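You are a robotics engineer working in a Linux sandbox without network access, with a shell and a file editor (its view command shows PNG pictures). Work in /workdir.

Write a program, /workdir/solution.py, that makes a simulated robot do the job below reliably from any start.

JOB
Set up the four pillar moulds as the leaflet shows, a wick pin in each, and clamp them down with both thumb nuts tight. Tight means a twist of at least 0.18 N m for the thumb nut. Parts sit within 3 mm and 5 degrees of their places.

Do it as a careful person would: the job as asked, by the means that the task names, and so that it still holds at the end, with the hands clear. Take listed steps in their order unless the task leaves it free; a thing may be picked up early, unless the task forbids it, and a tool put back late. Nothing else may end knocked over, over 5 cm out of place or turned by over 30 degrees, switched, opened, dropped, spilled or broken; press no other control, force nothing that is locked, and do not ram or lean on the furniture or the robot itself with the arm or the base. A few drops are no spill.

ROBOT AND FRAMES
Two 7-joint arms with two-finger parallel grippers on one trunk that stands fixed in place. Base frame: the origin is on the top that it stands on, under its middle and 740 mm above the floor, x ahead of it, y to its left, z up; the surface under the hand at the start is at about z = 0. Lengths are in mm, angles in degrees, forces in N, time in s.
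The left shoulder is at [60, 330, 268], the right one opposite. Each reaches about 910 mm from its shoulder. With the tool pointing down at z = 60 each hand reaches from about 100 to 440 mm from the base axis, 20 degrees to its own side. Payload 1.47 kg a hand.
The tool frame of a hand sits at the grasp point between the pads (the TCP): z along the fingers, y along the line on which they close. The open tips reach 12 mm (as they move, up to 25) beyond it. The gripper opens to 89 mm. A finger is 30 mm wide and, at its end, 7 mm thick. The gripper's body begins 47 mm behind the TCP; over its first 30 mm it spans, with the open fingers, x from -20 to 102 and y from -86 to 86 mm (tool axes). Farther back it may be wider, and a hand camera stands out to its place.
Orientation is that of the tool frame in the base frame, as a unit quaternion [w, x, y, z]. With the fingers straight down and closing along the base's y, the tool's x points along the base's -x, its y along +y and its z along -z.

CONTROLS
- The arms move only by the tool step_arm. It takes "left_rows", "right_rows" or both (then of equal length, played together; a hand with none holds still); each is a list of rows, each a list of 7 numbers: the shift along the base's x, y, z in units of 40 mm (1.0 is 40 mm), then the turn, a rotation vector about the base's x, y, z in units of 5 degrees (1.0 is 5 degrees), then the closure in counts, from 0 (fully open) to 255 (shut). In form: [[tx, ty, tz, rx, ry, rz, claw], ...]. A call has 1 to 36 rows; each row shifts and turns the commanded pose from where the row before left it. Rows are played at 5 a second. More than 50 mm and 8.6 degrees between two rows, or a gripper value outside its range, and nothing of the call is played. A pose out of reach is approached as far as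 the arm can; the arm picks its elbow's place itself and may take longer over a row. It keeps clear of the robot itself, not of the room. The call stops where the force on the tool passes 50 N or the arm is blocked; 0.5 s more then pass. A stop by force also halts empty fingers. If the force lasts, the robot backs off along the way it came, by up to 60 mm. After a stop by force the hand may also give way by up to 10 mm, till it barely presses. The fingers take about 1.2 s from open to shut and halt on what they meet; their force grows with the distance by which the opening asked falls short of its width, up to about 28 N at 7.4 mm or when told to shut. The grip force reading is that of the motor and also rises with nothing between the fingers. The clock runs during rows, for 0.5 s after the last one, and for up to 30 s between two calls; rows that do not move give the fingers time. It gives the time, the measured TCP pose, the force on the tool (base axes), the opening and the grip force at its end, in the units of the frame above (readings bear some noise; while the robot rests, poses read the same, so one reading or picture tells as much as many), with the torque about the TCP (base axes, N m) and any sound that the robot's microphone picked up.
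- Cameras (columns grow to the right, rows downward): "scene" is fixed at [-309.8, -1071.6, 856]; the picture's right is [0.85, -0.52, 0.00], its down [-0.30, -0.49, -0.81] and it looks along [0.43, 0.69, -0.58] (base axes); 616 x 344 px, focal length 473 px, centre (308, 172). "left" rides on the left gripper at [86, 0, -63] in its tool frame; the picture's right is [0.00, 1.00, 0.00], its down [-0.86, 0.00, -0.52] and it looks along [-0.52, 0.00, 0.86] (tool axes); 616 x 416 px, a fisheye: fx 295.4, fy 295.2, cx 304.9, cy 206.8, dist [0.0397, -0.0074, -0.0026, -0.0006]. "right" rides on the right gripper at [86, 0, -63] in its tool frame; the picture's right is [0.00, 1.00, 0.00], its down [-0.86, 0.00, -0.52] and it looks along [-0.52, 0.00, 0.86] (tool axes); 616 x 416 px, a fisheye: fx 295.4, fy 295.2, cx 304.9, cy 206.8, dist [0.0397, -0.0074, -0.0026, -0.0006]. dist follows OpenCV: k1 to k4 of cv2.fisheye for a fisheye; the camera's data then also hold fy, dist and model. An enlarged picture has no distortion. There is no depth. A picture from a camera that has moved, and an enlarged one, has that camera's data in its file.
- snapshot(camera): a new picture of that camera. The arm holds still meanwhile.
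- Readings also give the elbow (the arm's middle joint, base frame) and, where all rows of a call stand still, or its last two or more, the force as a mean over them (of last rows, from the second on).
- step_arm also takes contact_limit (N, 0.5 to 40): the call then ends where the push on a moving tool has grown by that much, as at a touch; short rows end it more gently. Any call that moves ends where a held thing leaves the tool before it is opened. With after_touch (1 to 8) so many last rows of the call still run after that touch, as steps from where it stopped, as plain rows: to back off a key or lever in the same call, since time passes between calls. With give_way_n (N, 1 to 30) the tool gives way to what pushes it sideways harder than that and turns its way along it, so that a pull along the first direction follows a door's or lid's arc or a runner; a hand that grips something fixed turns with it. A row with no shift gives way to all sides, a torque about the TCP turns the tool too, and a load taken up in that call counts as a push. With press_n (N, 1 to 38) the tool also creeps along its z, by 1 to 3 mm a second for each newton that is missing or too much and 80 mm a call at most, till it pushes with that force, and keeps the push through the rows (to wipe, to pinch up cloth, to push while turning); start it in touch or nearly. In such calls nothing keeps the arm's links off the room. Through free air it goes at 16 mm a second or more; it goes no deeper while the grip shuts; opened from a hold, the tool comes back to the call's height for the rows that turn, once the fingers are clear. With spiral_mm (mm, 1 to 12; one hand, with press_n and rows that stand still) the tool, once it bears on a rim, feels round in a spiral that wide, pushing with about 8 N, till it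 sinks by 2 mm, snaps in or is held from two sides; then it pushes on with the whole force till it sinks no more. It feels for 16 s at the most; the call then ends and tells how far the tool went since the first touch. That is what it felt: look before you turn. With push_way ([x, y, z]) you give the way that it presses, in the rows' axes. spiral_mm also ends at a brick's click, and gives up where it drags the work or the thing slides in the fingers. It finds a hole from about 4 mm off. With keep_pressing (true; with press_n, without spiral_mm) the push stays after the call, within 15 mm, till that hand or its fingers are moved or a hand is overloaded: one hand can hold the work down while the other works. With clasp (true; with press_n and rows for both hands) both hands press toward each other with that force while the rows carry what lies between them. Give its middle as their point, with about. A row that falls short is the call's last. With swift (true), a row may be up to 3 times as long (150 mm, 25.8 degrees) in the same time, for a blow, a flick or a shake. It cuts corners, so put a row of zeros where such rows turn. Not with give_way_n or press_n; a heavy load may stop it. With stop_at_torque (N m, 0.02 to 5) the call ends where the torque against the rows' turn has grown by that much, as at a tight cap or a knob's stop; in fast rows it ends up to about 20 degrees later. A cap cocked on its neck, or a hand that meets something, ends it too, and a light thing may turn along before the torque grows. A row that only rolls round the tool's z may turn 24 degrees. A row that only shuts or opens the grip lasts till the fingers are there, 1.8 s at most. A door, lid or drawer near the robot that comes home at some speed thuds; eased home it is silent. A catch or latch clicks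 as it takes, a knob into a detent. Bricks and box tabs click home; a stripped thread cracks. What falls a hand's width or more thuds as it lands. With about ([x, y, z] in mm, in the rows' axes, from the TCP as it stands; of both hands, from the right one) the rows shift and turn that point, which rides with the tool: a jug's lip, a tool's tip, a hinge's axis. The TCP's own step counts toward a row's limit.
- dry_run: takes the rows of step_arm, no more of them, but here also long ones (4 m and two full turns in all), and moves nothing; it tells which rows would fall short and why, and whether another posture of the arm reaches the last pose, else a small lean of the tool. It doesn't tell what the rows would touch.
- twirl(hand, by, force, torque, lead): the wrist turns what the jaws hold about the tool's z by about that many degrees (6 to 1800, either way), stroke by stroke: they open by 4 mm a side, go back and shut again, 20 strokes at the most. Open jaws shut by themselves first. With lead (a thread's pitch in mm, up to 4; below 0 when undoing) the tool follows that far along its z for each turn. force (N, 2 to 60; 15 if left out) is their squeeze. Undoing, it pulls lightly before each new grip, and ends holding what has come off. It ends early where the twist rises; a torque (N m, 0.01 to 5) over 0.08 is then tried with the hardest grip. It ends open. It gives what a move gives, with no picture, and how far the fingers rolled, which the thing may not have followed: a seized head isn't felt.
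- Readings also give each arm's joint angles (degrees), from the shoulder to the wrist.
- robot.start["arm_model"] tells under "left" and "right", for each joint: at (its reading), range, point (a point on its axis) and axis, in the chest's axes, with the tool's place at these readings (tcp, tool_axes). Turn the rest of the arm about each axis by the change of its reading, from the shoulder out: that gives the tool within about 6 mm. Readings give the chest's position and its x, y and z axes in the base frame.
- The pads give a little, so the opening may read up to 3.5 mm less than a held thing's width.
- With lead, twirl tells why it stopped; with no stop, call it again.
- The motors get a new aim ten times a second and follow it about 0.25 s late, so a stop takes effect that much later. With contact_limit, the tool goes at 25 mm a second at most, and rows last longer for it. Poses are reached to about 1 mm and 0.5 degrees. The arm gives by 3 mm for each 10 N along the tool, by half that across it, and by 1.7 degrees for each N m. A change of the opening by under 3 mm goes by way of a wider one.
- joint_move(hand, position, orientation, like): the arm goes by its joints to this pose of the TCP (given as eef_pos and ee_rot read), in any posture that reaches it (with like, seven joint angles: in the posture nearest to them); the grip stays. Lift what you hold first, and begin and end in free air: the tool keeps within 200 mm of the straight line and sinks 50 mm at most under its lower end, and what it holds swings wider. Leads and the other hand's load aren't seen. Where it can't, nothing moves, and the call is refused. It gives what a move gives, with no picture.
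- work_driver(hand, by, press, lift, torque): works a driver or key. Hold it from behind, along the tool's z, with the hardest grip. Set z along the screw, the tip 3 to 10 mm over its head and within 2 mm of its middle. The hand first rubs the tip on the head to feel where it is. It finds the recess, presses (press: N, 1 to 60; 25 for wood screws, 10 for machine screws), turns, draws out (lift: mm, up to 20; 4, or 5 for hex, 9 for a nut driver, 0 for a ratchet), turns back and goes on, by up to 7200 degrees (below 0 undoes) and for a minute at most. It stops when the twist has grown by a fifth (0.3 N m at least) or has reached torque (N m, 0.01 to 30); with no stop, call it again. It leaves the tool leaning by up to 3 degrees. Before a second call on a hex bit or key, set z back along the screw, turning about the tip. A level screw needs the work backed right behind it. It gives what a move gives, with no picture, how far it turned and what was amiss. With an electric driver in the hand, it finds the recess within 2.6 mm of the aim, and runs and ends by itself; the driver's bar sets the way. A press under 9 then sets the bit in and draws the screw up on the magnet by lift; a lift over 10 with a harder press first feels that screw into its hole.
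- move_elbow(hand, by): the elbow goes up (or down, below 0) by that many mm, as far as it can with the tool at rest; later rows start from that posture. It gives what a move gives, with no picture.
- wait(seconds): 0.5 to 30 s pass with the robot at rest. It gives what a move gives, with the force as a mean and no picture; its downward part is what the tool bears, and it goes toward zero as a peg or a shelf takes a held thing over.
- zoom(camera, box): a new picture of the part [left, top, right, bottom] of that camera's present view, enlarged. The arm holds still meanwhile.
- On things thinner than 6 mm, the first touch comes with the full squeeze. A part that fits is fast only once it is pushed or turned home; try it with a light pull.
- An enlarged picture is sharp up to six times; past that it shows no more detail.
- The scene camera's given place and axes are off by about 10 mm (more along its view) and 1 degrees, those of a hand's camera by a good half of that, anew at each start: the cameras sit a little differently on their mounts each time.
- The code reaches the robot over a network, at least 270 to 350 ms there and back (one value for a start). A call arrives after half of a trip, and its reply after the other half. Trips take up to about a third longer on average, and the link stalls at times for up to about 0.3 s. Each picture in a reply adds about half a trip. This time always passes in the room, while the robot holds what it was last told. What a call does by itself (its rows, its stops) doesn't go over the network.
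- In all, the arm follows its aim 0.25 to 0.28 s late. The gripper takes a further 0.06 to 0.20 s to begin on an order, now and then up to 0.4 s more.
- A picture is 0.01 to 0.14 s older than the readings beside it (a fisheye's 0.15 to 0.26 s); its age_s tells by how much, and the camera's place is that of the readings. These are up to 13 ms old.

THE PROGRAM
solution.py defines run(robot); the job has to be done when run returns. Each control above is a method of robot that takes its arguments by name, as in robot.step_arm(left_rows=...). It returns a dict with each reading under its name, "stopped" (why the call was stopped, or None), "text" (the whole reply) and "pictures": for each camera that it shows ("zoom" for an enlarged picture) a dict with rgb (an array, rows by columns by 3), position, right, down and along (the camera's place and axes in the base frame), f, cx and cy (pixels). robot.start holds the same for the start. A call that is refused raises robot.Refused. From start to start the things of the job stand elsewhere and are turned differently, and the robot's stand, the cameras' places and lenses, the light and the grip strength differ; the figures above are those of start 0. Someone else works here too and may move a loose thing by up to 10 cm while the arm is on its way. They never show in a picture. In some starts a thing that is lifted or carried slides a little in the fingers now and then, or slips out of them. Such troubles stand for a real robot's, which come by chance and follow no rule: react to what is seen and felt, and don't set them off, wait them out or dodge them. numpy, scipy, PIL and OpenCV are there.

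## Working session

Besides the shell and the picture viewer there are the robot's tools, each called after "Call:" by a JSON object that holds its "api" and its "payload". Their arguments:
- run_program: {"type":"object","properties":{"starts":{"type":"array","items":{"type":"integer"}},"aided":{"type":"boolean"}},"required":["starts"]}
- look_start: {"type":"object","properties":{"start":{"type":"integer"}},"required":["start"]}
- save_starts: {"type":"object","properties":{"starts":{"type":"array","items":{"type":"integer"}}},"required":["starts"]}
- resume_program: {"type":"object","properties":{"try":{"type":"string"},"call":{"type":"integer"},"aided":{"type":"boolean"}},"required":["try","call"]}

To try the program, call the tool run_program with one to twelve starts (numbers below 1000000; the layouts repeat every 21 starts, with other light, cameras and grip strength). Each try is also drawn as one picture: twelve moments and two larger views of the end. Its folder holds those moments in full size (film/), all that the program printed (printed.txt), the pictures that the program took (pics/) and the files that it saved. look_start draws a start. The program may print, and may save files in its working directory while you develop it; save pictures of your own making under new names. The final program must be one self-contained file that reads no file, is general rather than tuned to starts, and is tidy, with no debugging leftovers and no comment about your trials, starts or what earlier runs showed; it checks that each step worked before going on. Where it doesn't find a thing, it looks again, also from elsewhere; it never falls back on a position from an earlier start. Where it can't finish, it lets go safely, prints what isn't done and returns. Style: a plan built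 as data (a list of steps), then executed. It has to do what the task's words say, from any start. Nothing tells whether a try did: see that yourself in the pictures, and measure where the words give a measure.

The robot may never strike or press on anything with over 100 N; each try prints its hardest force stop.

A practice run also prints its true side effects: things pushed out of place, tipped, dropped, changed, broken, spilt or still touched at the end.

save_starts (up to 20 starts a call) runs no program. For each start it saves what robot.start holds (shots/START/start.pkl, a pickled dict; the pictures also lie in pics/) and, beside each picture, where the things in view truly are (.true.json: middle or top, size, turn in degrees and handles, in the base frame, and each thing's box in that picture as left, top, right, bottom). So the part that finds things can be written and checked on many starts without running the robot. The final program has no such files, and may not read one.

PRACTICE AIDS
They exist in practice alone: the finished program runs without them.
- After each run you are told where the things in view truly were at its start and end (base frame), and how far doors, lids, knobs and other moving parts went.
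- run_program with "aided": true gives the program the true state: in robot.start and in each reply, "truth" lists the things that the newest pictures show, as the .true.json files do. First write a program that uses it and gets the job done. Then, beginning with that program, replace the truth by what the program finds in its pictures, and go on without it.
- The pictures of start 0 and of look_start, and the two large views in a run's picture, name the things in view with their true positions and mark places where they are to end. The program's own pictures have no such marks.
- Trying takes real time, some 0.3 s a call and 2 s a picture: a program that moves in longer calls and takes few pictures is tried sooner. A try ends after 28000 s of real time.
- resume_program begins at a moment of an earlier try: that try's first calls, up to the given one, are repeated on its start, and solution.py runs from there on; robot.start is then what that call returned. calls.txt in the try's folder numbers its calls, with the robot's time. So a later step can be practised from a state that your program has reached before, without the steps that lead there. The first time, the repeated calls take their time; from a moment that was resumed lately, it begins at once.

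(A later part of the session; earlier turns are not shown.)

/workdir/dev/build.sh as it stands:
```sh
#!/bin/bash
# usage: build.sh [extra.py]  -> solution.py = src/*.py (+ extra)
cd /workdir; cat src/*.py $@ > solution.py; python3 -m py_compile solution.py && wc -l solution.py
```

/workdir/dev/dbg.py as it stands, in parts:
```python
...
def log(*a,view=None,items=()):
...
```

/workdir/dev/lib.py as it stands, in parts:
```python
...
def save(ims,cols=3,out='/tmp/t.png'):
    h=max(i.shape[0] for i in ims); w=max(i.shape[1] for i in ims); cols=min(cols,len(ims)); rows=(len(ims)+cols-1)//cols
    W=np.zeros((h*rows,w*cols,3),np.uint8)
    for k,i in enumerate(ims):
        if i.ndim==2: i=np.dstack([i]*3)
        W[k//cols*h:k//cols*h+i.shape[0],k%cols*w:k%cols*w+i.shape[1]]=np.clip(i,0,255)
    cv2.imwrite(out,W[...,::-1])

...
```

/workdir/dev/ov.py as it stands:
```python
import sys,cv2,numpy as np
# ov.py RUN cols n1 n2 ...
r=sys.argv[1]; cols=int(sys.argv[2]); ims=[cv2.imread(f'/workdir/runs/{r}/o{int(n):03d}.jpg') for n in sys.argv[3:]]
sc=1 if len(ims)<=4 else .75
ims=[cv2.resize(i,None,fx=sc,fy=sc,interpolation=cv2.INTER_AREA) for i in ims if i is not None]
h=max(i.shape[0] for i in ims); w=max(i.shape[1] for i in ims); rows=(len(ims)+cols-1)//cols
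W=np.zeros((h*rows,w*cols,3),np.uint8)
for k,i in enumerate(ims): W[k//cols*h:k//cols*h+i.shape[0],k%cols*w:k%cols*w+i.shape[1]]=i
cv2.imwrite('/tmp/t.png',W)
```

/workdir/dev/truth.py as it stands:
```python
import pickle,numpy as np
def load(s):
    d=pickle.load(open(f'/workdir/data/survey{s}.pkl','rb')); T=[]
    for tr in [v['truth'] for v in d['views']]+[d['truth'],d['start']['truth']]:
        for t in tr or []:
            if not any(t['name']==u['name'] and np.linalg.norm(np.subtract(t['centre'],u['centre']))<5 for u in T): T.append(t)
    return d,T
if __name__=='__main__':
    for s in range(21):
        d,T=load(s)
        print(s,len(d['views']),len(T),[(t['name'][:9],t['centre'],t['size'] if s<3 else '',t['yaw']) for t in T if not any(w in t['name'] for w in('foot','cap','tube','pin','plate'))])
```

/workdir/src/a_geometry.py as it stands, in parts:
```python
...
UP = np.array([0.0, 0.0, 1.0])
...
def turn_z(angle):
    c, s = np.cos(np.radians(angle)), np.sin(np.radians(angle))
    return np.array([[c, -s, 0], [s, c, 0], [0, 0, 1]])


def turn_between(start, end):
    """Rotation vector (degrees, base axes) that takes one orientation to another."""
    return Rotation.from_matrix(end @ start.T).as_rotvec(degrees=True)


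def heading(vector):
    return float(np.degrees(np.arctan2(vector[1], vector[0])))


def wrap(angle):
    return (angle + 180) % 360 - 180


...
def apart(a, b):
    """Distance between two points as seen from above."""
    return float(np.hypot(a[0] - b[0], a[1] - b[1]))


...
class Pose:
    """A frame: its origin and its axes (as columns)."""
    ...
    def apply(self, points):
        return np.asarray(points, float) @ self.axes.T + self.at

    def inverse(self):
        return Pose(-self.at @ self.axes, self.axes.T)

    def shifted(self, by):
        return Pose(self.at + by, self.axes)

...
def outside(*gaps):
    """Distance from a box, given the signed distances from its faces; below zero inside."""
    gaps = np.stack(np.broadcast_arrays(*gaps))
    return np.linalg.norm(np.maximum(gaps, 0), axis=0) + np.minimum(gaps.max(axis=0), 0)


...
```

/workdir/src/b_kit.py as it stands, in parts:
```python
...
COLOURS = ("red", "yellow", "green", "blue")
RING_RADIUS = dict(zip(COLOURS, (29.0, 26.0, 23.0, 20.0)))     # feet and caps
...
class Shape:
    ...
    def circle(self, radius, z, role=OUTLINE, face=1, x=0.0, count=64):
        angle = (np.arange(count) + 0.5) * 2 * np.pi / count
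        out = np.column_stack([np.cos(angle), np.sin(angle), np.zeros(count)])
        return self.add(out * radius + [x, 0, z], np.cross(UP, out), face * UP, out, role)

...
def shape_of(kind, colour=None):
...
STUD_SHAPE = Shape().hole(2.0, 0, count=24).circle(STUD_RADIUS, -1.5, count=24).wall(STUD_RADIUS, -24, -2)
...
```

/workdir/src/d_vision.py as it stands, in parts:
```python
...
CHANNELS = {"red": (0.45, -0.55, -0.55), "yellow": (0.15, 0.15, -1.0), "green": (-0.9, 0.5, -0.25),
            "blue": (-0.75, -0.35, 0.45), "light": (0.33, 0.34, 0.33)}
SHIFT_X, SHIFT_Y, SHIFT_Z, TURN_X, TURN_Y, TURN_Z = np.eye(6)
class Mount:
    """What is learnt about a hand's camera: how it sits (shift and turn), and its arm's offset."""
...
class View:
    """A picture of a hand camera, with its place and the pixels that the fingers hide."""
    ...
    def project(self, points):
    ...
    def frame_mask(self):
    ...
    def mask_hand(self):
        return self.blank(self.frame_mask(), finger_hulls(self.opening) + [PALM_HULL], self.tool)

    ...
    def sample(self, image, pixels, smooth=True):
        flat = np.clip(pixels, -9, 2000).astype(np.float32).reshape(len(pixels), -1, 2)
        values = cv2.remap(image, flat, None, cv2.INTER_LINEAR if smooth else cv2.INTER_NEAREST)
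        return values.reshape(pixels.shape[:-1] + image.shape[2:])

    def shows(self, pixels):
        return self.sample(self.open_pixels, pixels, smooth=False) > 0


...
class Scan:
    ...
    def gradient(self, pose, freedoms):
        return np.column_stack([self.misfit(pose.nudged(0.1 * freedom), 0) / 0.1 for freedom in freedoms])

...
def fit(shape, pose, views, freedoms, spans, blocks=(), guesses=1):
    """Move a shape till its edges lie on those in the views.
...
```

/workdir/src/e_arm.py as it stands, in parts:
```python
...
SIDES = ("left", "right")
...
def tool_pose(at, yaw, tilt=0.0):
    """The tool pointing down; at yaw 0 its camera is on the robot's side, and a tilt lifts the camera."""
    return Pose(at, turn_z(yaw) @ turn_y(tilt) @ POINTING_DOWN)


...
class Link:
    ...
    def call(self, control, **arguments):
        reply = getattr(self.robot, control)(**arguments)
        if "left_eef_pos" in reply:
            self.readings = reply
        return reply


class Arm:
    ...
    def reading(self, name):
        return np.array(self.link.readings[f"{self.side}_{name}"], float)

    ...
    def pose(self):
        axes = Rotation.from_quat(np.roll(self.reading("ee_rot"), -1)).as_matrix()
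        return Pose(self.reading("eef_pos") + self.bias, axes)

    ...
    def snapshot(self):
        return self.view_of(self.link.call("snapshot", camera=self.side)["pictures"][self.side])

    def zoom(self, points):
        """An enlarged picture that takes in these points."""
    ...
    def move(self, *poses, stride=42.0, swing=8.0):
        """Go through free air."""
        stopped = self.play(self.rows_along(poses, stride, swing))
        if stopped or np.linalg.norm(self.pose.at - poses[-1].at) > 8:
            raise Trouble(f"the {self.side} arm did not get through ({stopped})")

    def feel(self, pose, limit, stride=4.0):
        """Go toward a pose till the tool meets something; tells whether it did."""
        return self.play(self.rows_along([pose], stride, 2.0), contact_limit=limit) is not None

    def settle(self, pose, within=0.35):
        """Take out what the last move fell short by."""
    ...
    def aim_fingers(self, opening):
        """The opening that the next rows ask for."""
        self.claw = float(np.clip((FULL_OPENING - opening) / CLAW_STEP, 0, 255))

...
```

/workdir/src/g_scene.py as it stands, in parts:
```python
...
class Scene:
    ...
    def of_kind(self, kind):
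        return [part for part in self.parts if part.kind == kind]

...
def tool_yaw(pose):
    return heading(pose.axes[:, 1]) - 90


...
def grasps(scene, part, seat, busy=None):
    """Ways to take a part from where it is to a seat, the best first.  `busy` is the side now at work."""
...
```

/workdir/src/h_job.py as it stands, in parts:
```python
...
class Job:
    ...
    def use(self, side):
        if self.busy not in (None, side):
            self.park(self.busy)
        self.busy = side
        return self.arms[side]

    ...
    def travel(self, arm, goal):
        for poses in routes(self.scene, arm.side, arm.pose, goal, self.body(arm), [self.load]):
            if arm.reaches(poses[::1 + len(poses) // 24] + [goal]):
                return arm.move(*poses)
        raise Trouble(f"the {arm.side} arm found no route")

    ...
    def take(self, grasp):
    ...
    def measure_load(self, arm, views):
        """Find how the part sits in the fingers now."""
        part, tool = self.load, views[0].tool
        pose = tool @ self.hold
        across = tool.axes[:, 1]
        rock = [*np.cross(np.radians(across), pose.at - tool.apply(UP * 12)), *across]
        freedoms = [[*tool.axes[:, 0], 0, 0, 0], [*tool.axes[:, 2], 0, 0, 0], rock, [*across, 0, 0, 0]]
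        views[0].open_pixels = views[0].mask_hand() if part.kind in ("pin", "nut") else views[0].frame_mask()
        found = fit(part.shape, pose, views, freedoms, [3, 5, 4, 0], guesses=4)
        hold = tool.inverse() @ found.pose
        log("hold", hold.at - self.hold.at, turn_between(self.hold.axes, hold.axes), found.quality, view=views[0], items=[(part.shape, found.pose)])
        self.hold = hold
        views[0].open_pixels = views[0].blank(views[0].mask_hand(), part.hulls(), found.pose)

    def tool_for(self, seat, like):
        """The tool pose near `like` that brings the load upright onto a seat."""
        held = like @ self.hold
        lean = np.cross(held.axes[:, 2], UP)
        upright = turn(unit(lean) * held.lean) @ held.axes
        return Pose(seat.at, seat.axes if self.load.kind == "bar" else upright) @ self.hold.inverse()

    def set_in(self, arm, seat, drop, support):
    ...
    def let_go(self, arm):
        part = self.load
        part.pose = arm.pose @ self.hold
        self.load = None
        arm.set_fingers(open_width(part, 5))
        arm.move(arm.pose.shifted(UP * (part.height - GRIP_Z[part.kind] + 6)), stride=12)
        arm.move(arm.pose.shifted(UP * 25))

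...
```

View /workdir/start0/pics/000_scene.png

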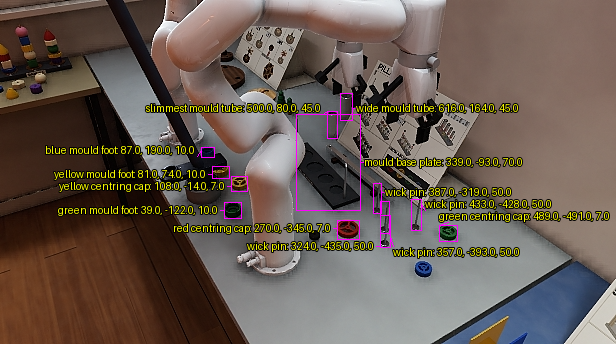

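```bash
cd /workdir
python3 - <<'E'
import re
s=open('src/h_job.py').read()
s=s.replace("""        found = fit(part.shape, pose, views, freedoms, [3, 5, 4, 0], guesses=4)
""","""        spans = [3, 5, 4, 0]
        if part.kind in ("pin", "bar"):
            freedoms, spans = freedoms[1:], spans[1:]
        found = fit(part.shape, pose, views, freedoms, spans, guesses=4)
""")
s=s.replace("""views[0].open_pixels = views[0].mask_hand() if part.kind in ("pin", "nut") else views[0].frame_mask()""","""views[0].open_pixels = views[0].mask_hand() if part.kind in ("nut",) else views[0].frame_mask()""")
open('src/h_job.py','w').write(s)
E
cat > /tmp/a.py <<'E'
import sys; sys.path.insert(0,'/workdir/dev')
from lib import *
d,T=load(1)
m=Mount()
ims=[]
for v in d['views']:
    print(v.keys() if not ims else '',end='')
    ims.append(View(v['pic'],m).rgb)
save(ims[:6],3)
E
python3 /tmp/a.py
```

```text
dict_keys(['hand', 'pic', 'truth', 'pos', 'rot'])
```

View /tmp/t.png

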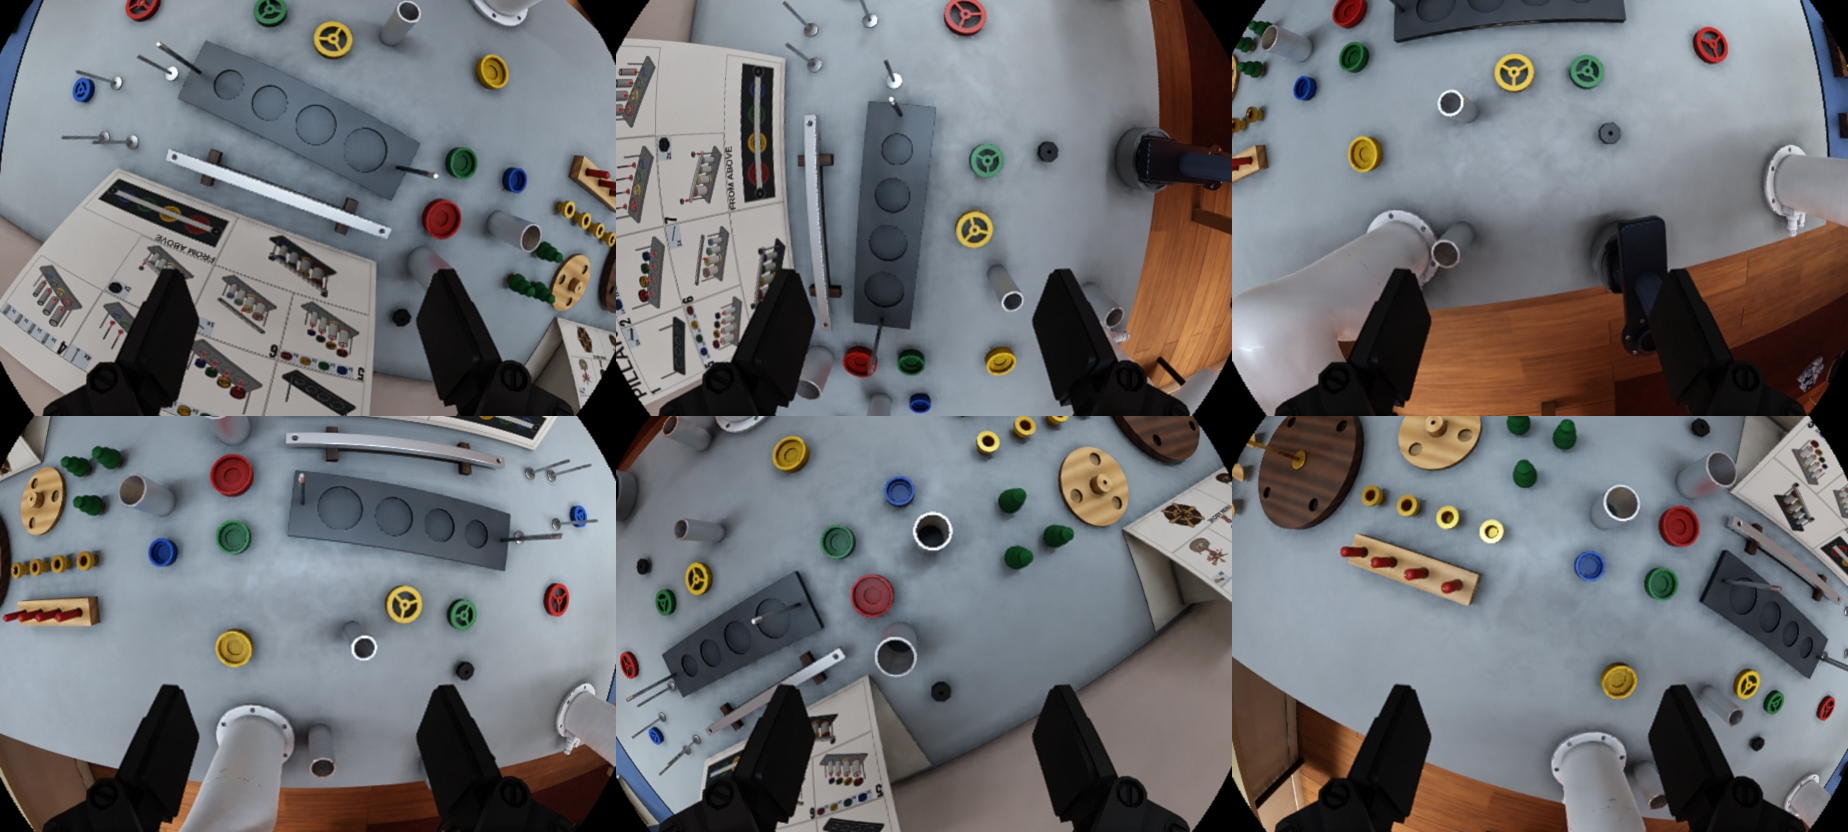

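```bash
cd /workdir; python3 - <<'E'
s=open('src/h_job.py').read()
s=s.replace("""        return Pose(seat.at, seat.axes if self.load.kind == "bar" else upright) @ self.hold.inverse()
""","""        if self.load.kind == "bar":
            upright = turn_z(held.yaw + wrap(2 * (seat.yaw - held.yaw)) / 2)
        return Pose(seat.at, upright) @ self.hold.inverse()
""")
open('src/h_job.py','w').write(s)
s=open('dev/x2.py').read()
s+='''    log('CALLS done caps',job.link.readings['time'])
    bar=sc.of_kind('bar')[0]; seat=sc.plate.pose@Pose([0,0,116.])
    G=grasps(sc,bar,seat,job.busy); g=G[0]; log('== bar',g.side,g.cost,tool_yaw(g.pick),180-g.pick.lean)
    arm=job.use(g.side); arm.aim_fingers(89); tops=[]
    for x in(-150,150):
        top=sc.plate.pose@Pose([x,0,140.])
        job.travel(arm,tool_pose(top.at+UP*70,tool_yaw(g.drop)+60))
        v=arm.zoom(top.apply([[9,9,0],[-9,-9,0],[9,-9,-24],[-9,9,-24]]))
        f=fit(STUD_SHAPE,top,[v],[SHIFT_X,SHIFT_Y],[3,3]); log('stud',f.pose.at-top.at,f.quality,view=v,items=[(STUD_SHAPE,f.pose)]); tops.append(f.pose.at)
    log('studs apart',apart(*tops),heading(tops[1]-tops[0]))
    sc.plate.pose=Pose([*((tops[0]+tops[1])/2)[:2],0],turn_z(heading(tops[1]-tops[0]))); seat=sc.plate.pose@Pose([0,0,116.])
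    arm=job.take(g); log('weight',arm.link.call('wait',seconds=1)[arm.side+'_ft_force'])
    job.travel(arm,g.drop.shifted(UP*45))
    v=arm.snapshot(); job.measure_load(arm,[v])
    seated=job.tool_for(seat,g.drop); ready=seated.shifted(UP*27); arm.move(ready); arm.settle(ready,0.2)
    log('ready',arm.pose.at-ready.at,turn_between(ready.axes,arm.pose.axes))
    t=arm.feel(seated.shifted(-UP*6),5,2.5); log('touch',t,arm.pose.at-seated.at,arm.reading('ft_force'),arm.reading('torque'))
    job.let_go(arm); bar.pose=seat; v=arm.snapshot(); log('bar',view=v,items=[(bar.shape,seat)])
    nut=sc.of_kind('nut')[1]; seat=sc.plate.pose@Pose([150,0,130.])
    G=grasps(sc,nut,seat,job.busy); g=G[0]; log('== nut',g.side,g.cost,tool_yaw(g.pick),180-g.pick.lean,tool_yaw(g.drop))
    arm=job.take(g)
    job.set_in(arm,seat,g.drop,(STUD_SHAPE,seat.shifted(UP*10)))
    log('hold',job.hold.at,arm.pose.at,seat.at)
'''
open('dev/x2.py','w').write(s)
E
dev/build.sh dev/dbg.py dev/x2.py
```

```text
1114 solution.py
```

Call:
{"api": "run_program", "payload": {"starts": [1]}}

```text
start 1: the program crashed; ended at 678 s after 396 calls; force stops 0; side effects: none; picture: runs/017_start1/film.png
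truly, at the start (base frame, mm): mould base plate middle [394.0, 106.0, 70.0], turned -96.0 degrees; red mould foot middle [454.0, 351.0, 10.0], turned 176.0 degrees; wick pin middle [389.0, -92.0, 50.0], turned -90.0 degrees; widest mould tube middle [526.0, 352.0, 45.0], turned -85.0 degrees; red centring cap middle [292.0, -189.0, 7.0], turned -53.0 degrees; yellow mould foot middle [213.0, 351.0, 10.0], turned -87.0 degrees; wick pin middle [424.0, -184.0, 50.0], turned -59.0 degrees; wide mould tube middle [426.0, 457.0, 45.0], turned -36.0 degrees; yellow centring cap middle [276.0, 113.0, 7.0], turned -71.0 degrees; green mould foot middle [366.0, 348.0, 10.0], turned -36.0 degrees; wick pin middle [503.0, -122.0, 50.0], turned -119.0 degrees; slim mould tube middle [70.0, 227.0, 45.0], turned 177.0 degrees; green centring cap middle [262.0, 16.0, 7.0], turned -146.0 degrees; blue mould foot middle [351.0, 453.0, 10.0], turned -27.0 degrees; wick pin middle [511.0, -178.0, 50.0], turned -61.0 degrees; slimmest mould tube middle [236.0, 184.0, 45.0], turned 78.0 degrees
truly, at the end (base frame, mm): mould base plate middle [394.0, 106.0, 70.0], turned -96.0 degrees; yellow mould foot middle [397.0, 132.0, 20.0], turned -167.0 degrees; wick pin middle [449.0, 129.0, 34.0], turned 96.0 degrees; wide mould tube middle [450.0, 130.0, 50.0], turned -89.0 degrees; yellow centring cap middle [387.0, 127.0, 53.0], turned -91.0 degrees; green mould foot middle [389.0, 64.0, 20.0], turned -64.0 degrees; wick pin middle [349.0, 98.0, 20.0], turned -79.0 degrees; slim mould tube middle [454.0, 4.0, 18.0], turned 4.0 degrees; green centring cap middle [386.0, 65.0, 42.0], turned -116.0 degrees; blue mould foot middle [383.0, 3.0, 20.0], turned 172.0 degrees; slimmest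 mould tube middle [382.0, 3.0, 65.0], turned 78.0 degrees; blue centring cap middle [383.0, -305.0, 7.0], turned -36.0 degrees; clamp bar middle [499.0, 115.0, 21.0], turned -90.0 degrees; thumb nut middle [622.0, 364.0, 9.0], turned 36.0 degrees; thumb nut middle [174.0, 0.0, 9.0], turned -162.0 degrees; yellow glass pane middle [309.0, -549.0, 69.0], turned 0.0 degrees
Traceback (most recent call last):
  File "solution.py", line 1090, in run
    seat=job.set_in(arm,seat,g.drop,(sup.shape,sup.pose)); job.let_go(arm); job.check(arm,p)
  File "solution.py", line 1008, in set_in
    kind = part.kind
           ^^^^^^^^^
AttributeError: 'NoneType' object has no attribute 'kind'
```

```bash
cd /workdir; grep -v -E "^(right_|left |chest)" runs/017_start1/log.txt | cut -c1-150 | sed -n '33,200p'
```

```text
check [103.3    0.42  10.31] 0.89 0.91 [016]
== pin left 0.71 -100.0 0.0 149.4 
see pin [-0.84  0.11  0.  ] 0.83 [017]
grip 4.5 26.5 [ 0.3  -0.8  -0.21] [-0.4 -1.1 -0.2] 
hold [ 0.09 -0.26 -0.12] [0.   0.07 0.  ] 0.84 [018]
seat [-0.39 -0.27  0.  ] 0.92 67 [019]
ready [-0.7  -0.63 -0.19] [ 0.17  0.03 -0.1 ] 
touch True [-0.4  -0.03  0.01] [ 0.3  0.2 -0.6] 
check [-98.28  -0.53  16.16] 1.13 1.0 [020]
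== pin left 0.78 -100.0 0.0 179.0 
see pin [-0.01  1.56  0.  ] 0.84 [021]
grip 4.9 25.6 [-0.65  0.14 -0.93] [-0.5  0.  -0.8] 
hold [-1.04 -0.06 -0.16] [ 0.   -0.89  0.  ] 0.87 [022]
seat [-0.99  0.27  0.  ] 0.98 79 [023]
ready [ 0.29 -0.02 -0.31] [ 0.25  0.3  -0.3 ] 
touch True [0.29 0.38 0.19] [-1.5  0.5  1.6] 
check [-26.26  -0.42  15.68] 0.38 1.0 [024]
== pin left 0.18 -100.0 0.0 212.0 
see pin [-0.36  0.01  0.  ] 0.85 [025]
grip 5.2 26.2 [1.62 0.61 0.55] [0.6 0.7 1.1] 
hold [ 5.34 -0.32  2.64] [-0.    4.46  0.  ] 0.61 [026]
seat [-0.06  0.17  0.  ] 0.97 86 [027]
ready [ 0.92 -0.36  1.16] [-0.06 -0.34  0.01] 
touch True [1.02 0.64 2.56] [-1.2  0.5  2.5] 
press [1.72 0.34 2.16] [-1.5  2.   7.6] h: 89.1
check [37.59  4.33 13.83] 0.81 0.57 [028]
== pin left 1.65 -90.0 0.0 243.0 
see pin [0.12 0.08 0.  ] 0.84 [029]
grip 4.8 26.6 [-0.99 -0.21  0.75] [ 0.7  0.1 -0.2] 
hold [ 0.2  -0.3   0.28] [-0.    0.17  0.  ] 0.82 [030]
seat [ 0.29 -0.2   0.  ] 0.95 80 [031]
ready [ 0.04 -0.94  0.81] [-0.04  0.14  0.08] 
touch True [-0.36  0.86 -0.09] [-0.4 -0.4 -0.4] 
check [103.42   0.02  14.58] 0.39 0.98 [032]
== red tube left 1.3 -240.0 0.0 275.9 
see red tube [0.43 0.43 0.  ] 0.86 [033]
grip 47.6 26.7 [-0.49 -0.57 -0.84] [-0.2  0.1  0.4] 
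hold [-1.56 -0.52  0.54] [0.   0.46 0.  ] 0.98 [034]
seat [-0.27  0.02  0.  ] 0.73 30 [035]
ready [-0.04 -0.4   0.29] [-0.48  0.16 -0.09] 
touch True [-0.34  1.   -0.51] [-1.1  0.4  2. ] 
check [-99.9   -1.11  19.18] 0.5 0.99 [036]
== yellow tube left 17.67 90.0 10.0 306.9 
see yellow tube [0.35 0.12 0.  ] 0.88 [037]
grip 41.5 28.0 [-0.91  0.04  1.19] [ 0.  -0.9 -0.4] 
hold [-1.04  0.11  0.54] [-0.    0.07  0.  ] 0.95 [038]
seat [-0.62  0.81  0.  ] 0.86 32 [039]
ready [ 0.7  -0.85  1.26] [-0.14 -0.28 -0.18] 
touch True [ 0.7  -0.75 14.36] [ 0.4 -0.2  0.5] 
press [ 2.   -1.05 14.26] [-0.5  0.7  7.1] h: 89.1
spiral [ 0.6  -2.75 13.86] [0.7 0.5 6.3] ue: [0.0, -0.01, -0.02]
the left tool went since the first touch: [-1.5, -1.7, -0.3]
check [-24.25  -1.66  33.72] 0.56 0.4 [040]
== green tube left 28.6 90.0 20.0 355.9 
see green tube [-0.13 -0.36  0.  ] 0.85 [041]
grip 36.1 28.0 [-0.41  0.66 -0.34] [-0.4 -0.2  0.5] 
hold [-1.54  0.15  0.81] [0. 0. 0.] 0.99 [042]
seat [-0.01 -0.72  0.  ] 0.74 42 [043]
ready [-0.19 -0.56 -0.55] [0.15 0.06 0.19] 
touch True [-0.59 -0.96 12.25] [0.3 0.  0.3] 
press [ 0.31 -1.16 11.45] [ 0.8 -0.9  6.5] : 89.1
spiral [ 0.41 -1.76  8.45] [1.5 0.4 7.4] e: [-0.04, -0.02, 0.02]
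the left tool went since the first touch: [0.6, -0.4, -2.8]
check [46.13  2.78 30.47] 0.84 0.34 [044]
== blue tube left 1.63 -100.0 0.0 408.8 
see blue tube [-0.02  1.55  0.  ] 0.82 [045]
grip 29.9 27.9 [-0.63  0.23 -1.3 ] [-0.1 -0.2  0.4] 
hold [-1.1   0.07  0.32] [0.  0.1 0. ] 0.97 [046]
seat [-0.47 -0.09  0.  ] 0.74 43 [047]
ready [-0.22  0.11  0.19] [-0.27 -0.12  0.35] 
touch True [-0.62 -0.19 -0.41] [ 0.2 -0.2  0.5] 
check [102.71  -1.06  18.58] 0.96 0.98 [048]
== red cap left 0.11 30.0 0.0 442.8 
see red cap [-0.3  -0.42  0.  ] 1.0 [049]
grip 57.8 27.1 [0.67 0.42 0.25] [ 0.4  0.6 -0.4] 
hold [-0.2  -0.26  0.13] [ 0.   -0.19 -0.  ] 0.94 [050]
seat [0.49 0.26 0.  ] 1.0 52 [051]
ready [ 0.3  -0.87  0.29] [-0.33  0.    0.21] 
touch True [ 0.4  -0.37 -0.11] [-0.5  0.7  1.6] 
check [-100.68   -0.46  101.85] 0.31 0.92 [052]
== yellow cap left 0.53 -120.0 0.0 477.4 
see yellow cap [0.56 0.18 0.  ] 0.8 [053]
grip 50.6 27.4 [-0.74 -0.49  0.56] [ 0.4 -0.2  0.5] 
hold [-0.04 -0.28 -0.12] [ 0.   -0.17  0.  ] 0.88 [054]
seat [-2.67  2.27  0.  ] 0.4 59 [055]
ready [-0.04 -0.33 -0.47] [-0.11 -0.17 -0.14] 
touch False [-0.04  0.27 -6.67] [ 0.4  0.5 -0.8] 
check [-27.66  -3.01  95.7 ] 1.5 0.16 [056]
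== green cap left 0.72 30.0 0.0 511.6 
see green cap [-0.25 -0.46  0.  ] 0.94 [057]
grip 45.5 27.5 [-0.15 -0.75 -0.21] [ 0.6  0.3 -0.1] 
hold [-0.58 -0.21 -0.29] [ 0.   -0.23 -0.  ] 0.92 [058]
seat [ 2.03 -0.17  0.  ] 0.31 63 [059]
ready [-0.12  0.15  0.18] [-0.28 -0.09  0.  ] 
touch False [-0.82  0.15 -6.02] [ 0.4 -0.3  1. ] 
check [42.13  1.96 96.26] 1.77 0.1 [060]
== blue cap left 1.08 -110.0 0.0 547.2 
see blue cap [0.08 1.27 0.  ] 1.0 [061]
grip 0.0 20.1 [ 0.53  0.85 -1.25] [-0.7  0.1  0.1] 
the fingers did not get hold of the blue cap 
== blue cap left 1.08 70.0 0.0 565.3 
see blue cap [ 2.5  -4.25  0.  ] 0.0 [062]
grip 0.3 20.3 [ 0.81 -1.34  0.85] [ 0.1 -0.1 -0.4] 
the fingers did not get hold of the blue cap 
== blue cap left 1.81 -170.0 0.0 583.3 
see blue cap [2.38 3.25 0.  ] 0.0 [063]
grip 0.2 22.9 [-0.88  0.76  0.46] [-0.8 -0.7  0.4] 
the fingers did not get hold of the blue cap 
== blue cap left 1.81 10.0 0.0 596.2 
see blue cap [ 0.75 -1.12  0.  ] 0.0 [064]
grip 0.1 23.3 [-0.56  1.03 -0.94] [ 0.2  0.5 -0.3] 
the fingers did not get hold of the blue cap 
== blue cap left 1.92 -230.0 0.0 610.8 
see blue cap [-1.88  0.12  0.  ] 0.0 [065]
grip 0.1 21.0 [ 1.36  0.27 -0.33] [-0.7  0.4 -0.7] 
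the fingers did not get hold of the blue cap 
== blue cap right 2.33 -120.0 0.0 625.8 
see blue cap [-0.38  4.38  0.  ] 0.0 [066]
grip 0.0 21.6 [ 0.61  1.14 -0.78] [-0.4  0.8  0.6] 
the fingers did not get hold of the blue cap 
== blue cap right 2.33 60.0 0.0 646.4 
see blue cap [-4.25  2.    0.  ] 0.0 [067]
grip 0.0 22.9 [ 0.5   0.64 -0.09] [-0.7 -0.5  0.1] 
the fingers did not get hold of the blue cap 
== blue cap right 2.78 -180.0 0.0 662.8 
see blue cap [5.  0.5 0. ] 0.0 [068]
grip 0.0 22.5 [-0.7   0.34  0.55] [0.5 0.2 0.6] 
the fingers did not get hold of the blue cap 
```

View /workdir/runs/017_start1/film.png

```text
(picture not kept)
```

```bash
cd /workdir; python3 dev/ov.py 017_start1 4 22 26 28 25
```

```text
(no output)
```

View /tmp/t.png

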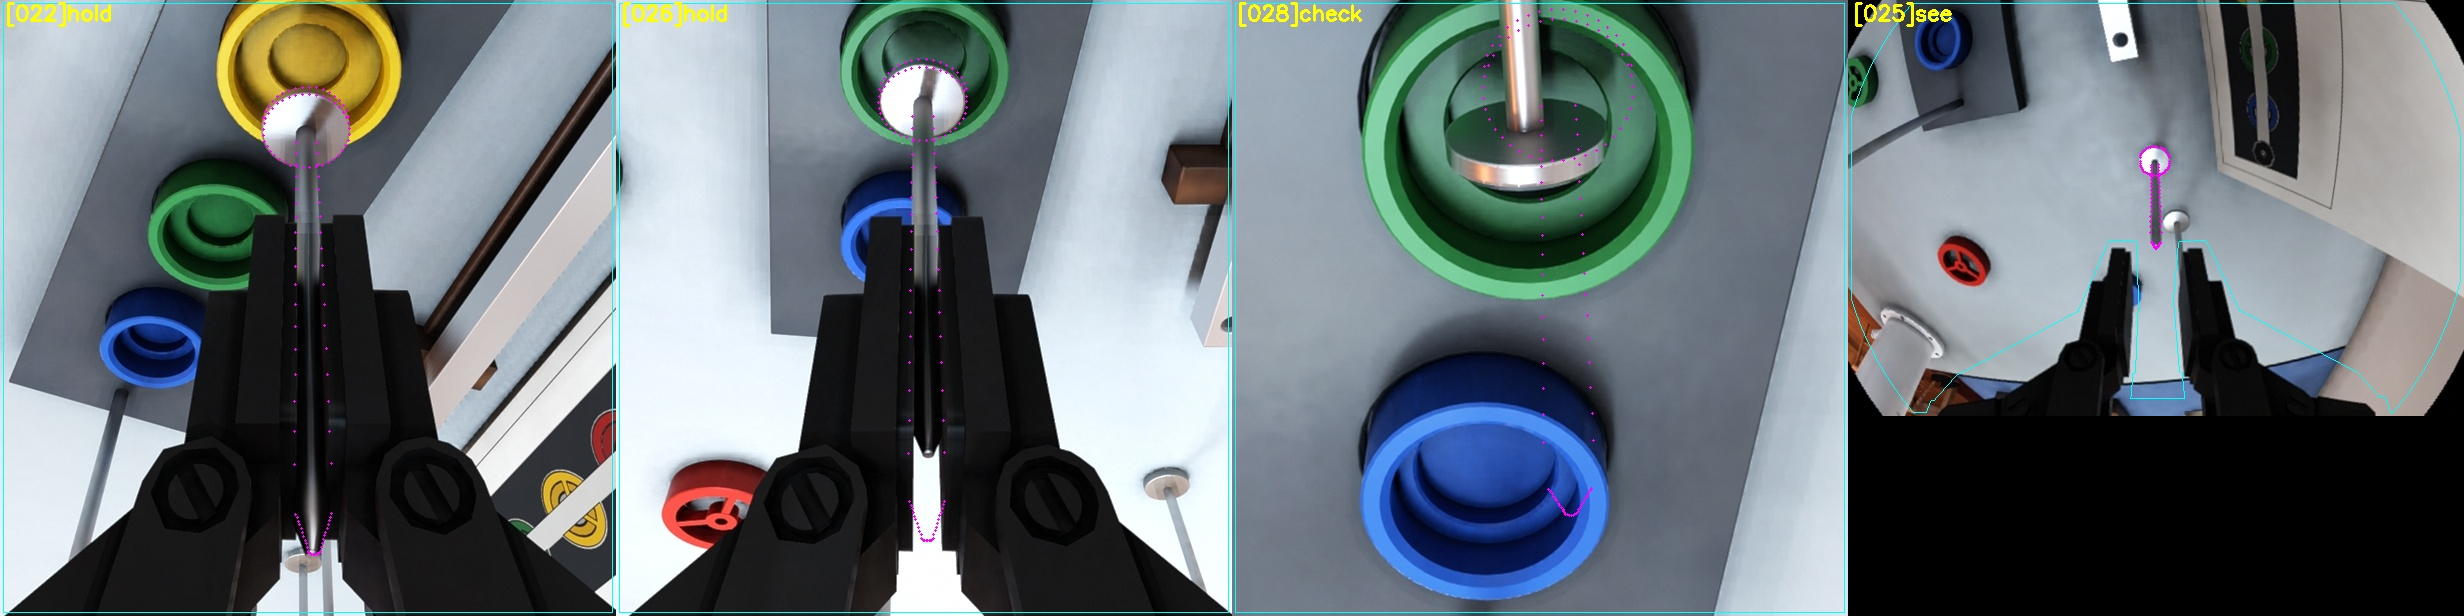

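```bash
cd /workdir
cat > src/f_survey.py <<'E'
# ------------------------------------------------------------ finding things

CELL = 2.0
MAP_X, MAP_Y = np.arange(-120, 781, CELL), np.arange(-720, 721, CELL)


def from_above(view, image, z, stride=1):
    """A view's image drawn onto the level z of the map, and where it is seen well."""
    grid = np.stack(np.broadcast_arrays(MAP_X[None, ::stride], MAP_Y[::stride, None], z), -1).astype(np.float32)
    eye = view.eye.at
    window = tuple(slice(*np.searchsorted(axis[::stride], [at - 420, at + 420])) for axis, at in ((MAP_Y, eye[1]), (MAP_X, eye[0])))
    pixels = np.full(grid.shape[:2] + (2,), -9, np.float32)
    pixels[window] = view.project(grid[window])
    near = np.hypot(grid[..., 0] - eye[0], grid[..., 1] - eye[1]) < 420
    return view.sample(image, pixels), view.shows(pixels) & near


def edge_field(views, z, channel):
    """The edges that the views agree on at level z, as complex numbers.

    Their angle is that of the gradient; for the grey channel it is doubled, so that the sign drops out.
    """
    total, count = 0, 0.7
    for view in views:
        rgb, seen = from_above(view, view.rgb.astype(np.float32), z)
        value = rgb @ np.float32(CHANNELS["light" if channel == "grey" else channel])
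        slope = cv2.Sobel(value, -1, 1, 0) + 1j * cv2.Sobel(value, -1, 0, 1)
        size = np.abs(slope) + 1e-6
        edge = slope / (size + 0.25 * (cv2.blur(rgb[..., 1], (9, 9)) + 40))
        seen = ndimage.binary_erosion(seen)
        total = total + seen * (edge * slope / size if channel == "grey" else edge)
        count = count + seen
    return total / count


def match(edges, shape, half, yaw, blur):
    """How well a circle (half = radius) or a rectangle (half = two half sides) fits at each cell."""
    reach = int(np.linalg.norm(half) / CELL + 3 * blur / CELL) + 2
    local = np.stack(np.meshgrid(*[np.arange(-reach, reach + 1) * CELL] * 2), -1) @ turn_z(yaw)[:2, :2]
    gap = np.linalg.norm(local, axis=2) - half[0] if len(half) == 1 else outside(*np.moveaxis(np.abs(local) - half, 2, 0))
    normal = np.gradient(gap, axis=1) + 1j * np.gradient(gap, axis=0)
    normal = normal / (np.abs(normal) + 1e-6)
    weight = np.exp(-0.5 * (gap / blur) ** 2)
    kernel = (normal ** 2 if shape.channel == "grey" else -shape.sign * normal) * weight / weight.sum()
    return sum(cv2.filter2D(np.float32(take(edges)), -1, np.float32(take(kernel)), borderType=cv2.BORDER_CONSTANT)
               for take in (np.real, np.imag))


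def best_places(edges, shape, half, count, blur=1.5, yaws=(0,), allowed=1.0):
    """The cells where an outline fits best, each as a pose on the table with its score."""
    scores = np.array([match(edges, shape, np.array(half), yaw, blur) for yaw in yaws])
    score = scores.max(axis=0) * allowed
    places = []
    for _ in range(count):
        row, column = np.unravel_index(np.argmax(score), score.shape)
        places.append((Pose([MAP_X[column], MAP_Y[row], 0], turn_z(yaws[np.argmax(scores[:, row, column])])), float(score[row, column])))
        cv2.circle(score, (int(column), int(row)), 9, -1, -1)
    return places
E
cat > /tmp/a.py <<'E'
import sys; sys.path.insert(0,'/workdir/dev')
from lib import *
s=int(sys.argv[1])
d,T=load(s)
M={k:Mount() for k in SIDES}
V=[View(v['pic'],M[v['hand']]) for v in d['views']]
t0=time.time()
ims=[]
for c in COLOURS:
    E=edge_field(V,12,c); sh=shape_of('foot',c)
    P=best_places(E,sh,[RING_RADIUS[c]],5,blur=4)
    print(c,[(p.at[:2].astype(int).tolist(),round(q,2)) for p,q in P],[t['centre'][:2] for t in T if t['name'].startswith(c) and t['name'].split()[-1] in('foot','cap')],time.time()-t0)
E
for s in 1 4 9; do python3 /tmp/a.py $s; done
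```

```text
red [([214, 350], 0.51), ([454, 350], 0.48), ([368, 344], 0.41), ([278, 110], 0.36), ([292, -188], 0.35)] [[454.0, 351.0], [292.0, -189.0]] 0.632070779800415
yellow [([368, 346], 0.49), ([214, 350], 0.47), ([276, 110], 0.37), ([264, 16], 0.35), ([456, 340], 0.32)] [[213.0, 351.0], [276.0, 113.0]] 1.1662158966064453
green [([352, 452], 0.42), ([368, 346], 0.41), ([264, 14], 0.38), ([510, 546], 0.34), ([436, 580], 0.33)] [[366.0, 348.0], [262.0, 16.0]] 1.7836661338806152
blue [([352, 454], 0.43), ([620, 362], 0.37), ([446, -248], 0.35), ([506, 542], 0.34), ([438, 574], 0.34)] [[351.0, 453.0]] 2.383047580718994
red [([330, 332], 0.43), ([402, -346], 0.4), ([230, 308], 0.39), ([320, -350], 0.37), ([78, 236], 0.29)] [[333.0, 334.0], [404.0, -343.0]] 0.6044929027557373
yellow [([228, 308], 0.43), ([320, -352], 0.4), ([72, 232], 0.36), ([424, -232], 0.33), ([218, 546], 0.3)] [[229.0, 308.0], [320.0, -352.0]] 1.212716817855835
green [([70, 232], 0.4), ([406, 354], 0.36), ([428, -230], 0.36), ([146, -218], 0.35), ([456, 492], 0.32)] [[72.0, 230.0], [427.0, -229.0]] 1.823472261428833
blue [([140, -218], 0.43), ([406, 356], 0.41), ([534, 360], 0.34), ([456, 492], 0.34), ([386, 524], 0.32)] [[408.0, 357.0]] 2.4381003379821777
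red [([212, 142], 0.42), ([110, 516], 0.35), ([330, 354], 0.34), ([210, 56], 0.34), ([100, -130], 0.32)] [[212.0, 136.0], [101.0, -133.0]] 0.6368038654327393
yellow [([110, 520], 0.37), ([330, 356], 0.35), ([208, 60], 0.34), ([104, -226], 0.32), ([220, 608], 0.29)] [[331.0, 351.0], [210.0, 55.0]] 1.2131202220916748
green [([148, 286], 0.35), ([102, -226], 0.33), ([108, 522], 0.32), ([102, 220], 0.31), ([456, 544], 0.3)] [[112.0, 512.0], [100.0, -227.0]] 1.7587406635284424
blue [([100, 222], 0.38), ([128, -4], 0.37), ([150, 278], 0.35), ([452, 612], 0.32), ([454, 542], 0.31)] [[148.0, 280.0], [129.0, -9.0]] 2.300255537033081
```

```bash
cd /workdir; python3 - <<'E'
s=open('src/f_survey.py').read()
s=s.replace('''def edge_field(views, z, channel):''','''def tint(view, colour):
    """How clearly each pixel has this colour, from 0 to 255."""
    rgb = view.rgb.astype(np.float32) + 3
    shares = rgb / rgb.mean(axis=2, keepdims=True)
    greyish = (np.ptp(shares, axis=2) < 0.35) & (rgb[..., 1] > 70)
    hue, saturation, _ = cv2.split(cv2.cvtColor(rgb / np.median(shares[greyish], axis=0), cv2.COLOR_RGB2HSV))
    middle, width = HUES[colour]
    return 255 * np.clip((saturation - 0.15) / 0.2, 0, 1) * np.clip((width - np.abs(wrap(hue - middle))) / 6 + 1, 0, 1)


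def edge_field(views, z, channel):''')
s=s.replace('''        rgb, seen = from_above(view, view.rgb.astype(np.float32), z)
        value = rgb @ np.float32(CHANNELS["light" if channel == "grey" else channel])
''','''        value, seen = from_above(view, tint(view, channel) if channel in HUES else np.float32(view.rgb).mean(axis=2), z)
''')
s=s.replace("0.25 * (cv2.blur(rgb[..., 1], (9, 9)) + 40)","0.25 * (1200 if channel in HUES else cv2.blur(value, (9, 9)) + 40)")
s=s.replace("CELL = 2.0\n",'''HUES = {"red": (2, 12), "yellow": (48, 13), "green": (135, 30), "blue": (224, 14)}     # middle and half width
CELL = 2.0
''')
open('src/f_survey.py','w').write(s)
E
cat > /tmp/a.py <<'E'
import sys; sys.path.insert(0,'/workdir/dev')
from lib import *
for s in map(int,sys.argv[1:]):
  d,T=load(s)
  M={k:Mount() for k in SIDES}
  V=[View(v['pic'],M[v['hand']]) for v in d['views']]
  o=[]
  for c in COLOURS:
    E=edge_field(V,12,c); sh=shape_of('foot',c)
    P=best_places(E,sh,[RING_RADIUS[c]],4,blur=4)
    tr=[t['centre'][:2] for t in T if t['name'].startswith(c) and t['name'].split()[-1] in('foot','cap')]
    o.append(' '.join('%.2f%s'%(q,'*' if any(apart(p.at,t)<12 for t in tr) else ' ') for p,q in P))
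  print(s,' | '.join(o))
E
python3 /tmp/a.py $(seq 0 10) & python3 /tmp/a.py $(seq 11 20); wait
```

```text
11 0.21* 0.20* 0.11  0.08  | 0.21* 0.20* 0.13  0.12  | 0.21* 0.19* 0.13  0.13  | 0.22* 0.22  0.11  0.09 
12 0.22* 0.18* 0.09  0.08  | 0.20* 0.14* 0.14  0.14  | 0.25* 0.19* 0.15  0.13  | 0.21* 0.21* 0.14  0.10 
13 0.20* 0.16* 0.11  0.08  | 0.17* 0.15* 0.11* 0.11  | 0.20* 0.20* 0.11  0.11  | 0.22  0.17* 0.15  0.13 
14 0.20* 0.17* 0.12* 0.09  | 0.22* 0.20* 0.10  0.10  | 0.25* 0.21* 0.15  0.14  | 0.26  0.24* 0.15  0.12 
15 0.18* 0.18* 0.10  0.08  | 0.22* 0.17* 0.12  0.11  | 0.26* 0.18* 0.11  0.11  | 0.25  0.19* 0.15  0.11 
16 0.24* 0.19* 0.11  0.08  | 0.22* 0.17* 0.15  0.12  | 0.21* 0.19* 0.13  0.13  | 0.23* 0.21  0.12  0.11 
17 0.24* 0.23* 0.12  0.08  | 0.24* 0.24* 0.13  0.11  | 0.23* 0.22* 0.12  0.12  | 0.28  0.24* 0.12  0.11 
18 0.20* 0.17* 0.09  0.09  | 0.19* 0.18* 0.11  0.10  | 0.21* 0.20* 0.14  0.13  | 0.21* 0.19  0.13  0.10 
19 0.26* 0.26* 0.08  0.08  | 0.25* 0.24* 0.14  0.14  | 0.28* 0.27* 0.13  0.12  | 0.29  0.24* 0.11  0.08 
20 0.24* 0.21* 0.09  0.07  | 0.26* 0.20* 0.17  0.14  | 0.25* 0.23* 0.15  0.15  | 0.27* 0.23* 0.11  0.09 
0 0.28* 0.19* 0.10  0.09  | 0.25* 0.22* 0.12  0.11  | 0.26* 0.22* 0.15  0.14  | 0.25  0.25* 0.08  0.08 
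1 0.24* 0.18* 0.09  0.08  | 0.22* 0.22* 0.11  0.11  | 0.26* 0.26* 0.14  0.13  | 0.24* 0.19  0.15  0.12 
2 0.20* 0.18* 0.10  0.07  | 0.20* 0.18* 0.11  0.11  | 0.20* 0.17* 0.13* 0.11  | 0.19* 0.16* 0.12  0.12*
3 0.27* 0.24* 0.07  0.07  | 0.25* 0.23* 0.14  0.12  | 0.26* 0.25* 0.15  0.14  | 0.29* 0.28* 0.12  0.11 
4 0.24* 0.21* 0.09  0.07  | 0.24* 0.21* 0.13  0.11  | 0.23* 0.23* 0.12  0.12  | 0.23  0.22* 0.12  0.11 
5 0.19* 0.16  0.12  0.10  | 0.20* 0.11  0.11* 0.10  | 0.17* 0.14* 0.12  0.10  | 0.17  0.16  0.15  0.13 
6 0.26* 0.23* 0.08  0.08  | 0.26* 0.24* 0.10  0.10  | 0.27* 0.22* 0.14  0.13  | 0.27* 0.26  0.14  0.13 
7 0.28* 0.27* 0.08  0.08  | 0.25* 0.20* 0.14  0.14  | 0.28* 0.22* 0.14  0.13  | 0.30  0.26* 0.11  0.11 
8 0.27* 0.24* 0.09  0.07  | 0.24* 0.19* 0.11  0.11  | 0.30* 0.20* 0.11  0.10  | 0.30  0.22* 0.11  0.10 
9 0.21* 0.20* 0.09  0.09  | 0.21* 0.17* 0.11  0.10  | 0.22* 0.20* 0.11  0.11  | 0.23* 0.18* 0.12  0.11 
10 0.24* 0.16* 0.10  0.09  | 0.20* 0.19* 0.14  0.13  | 0.18* 0.16* 0.12  0.10  | 0.20  0.18* 0.11  0.11 
```

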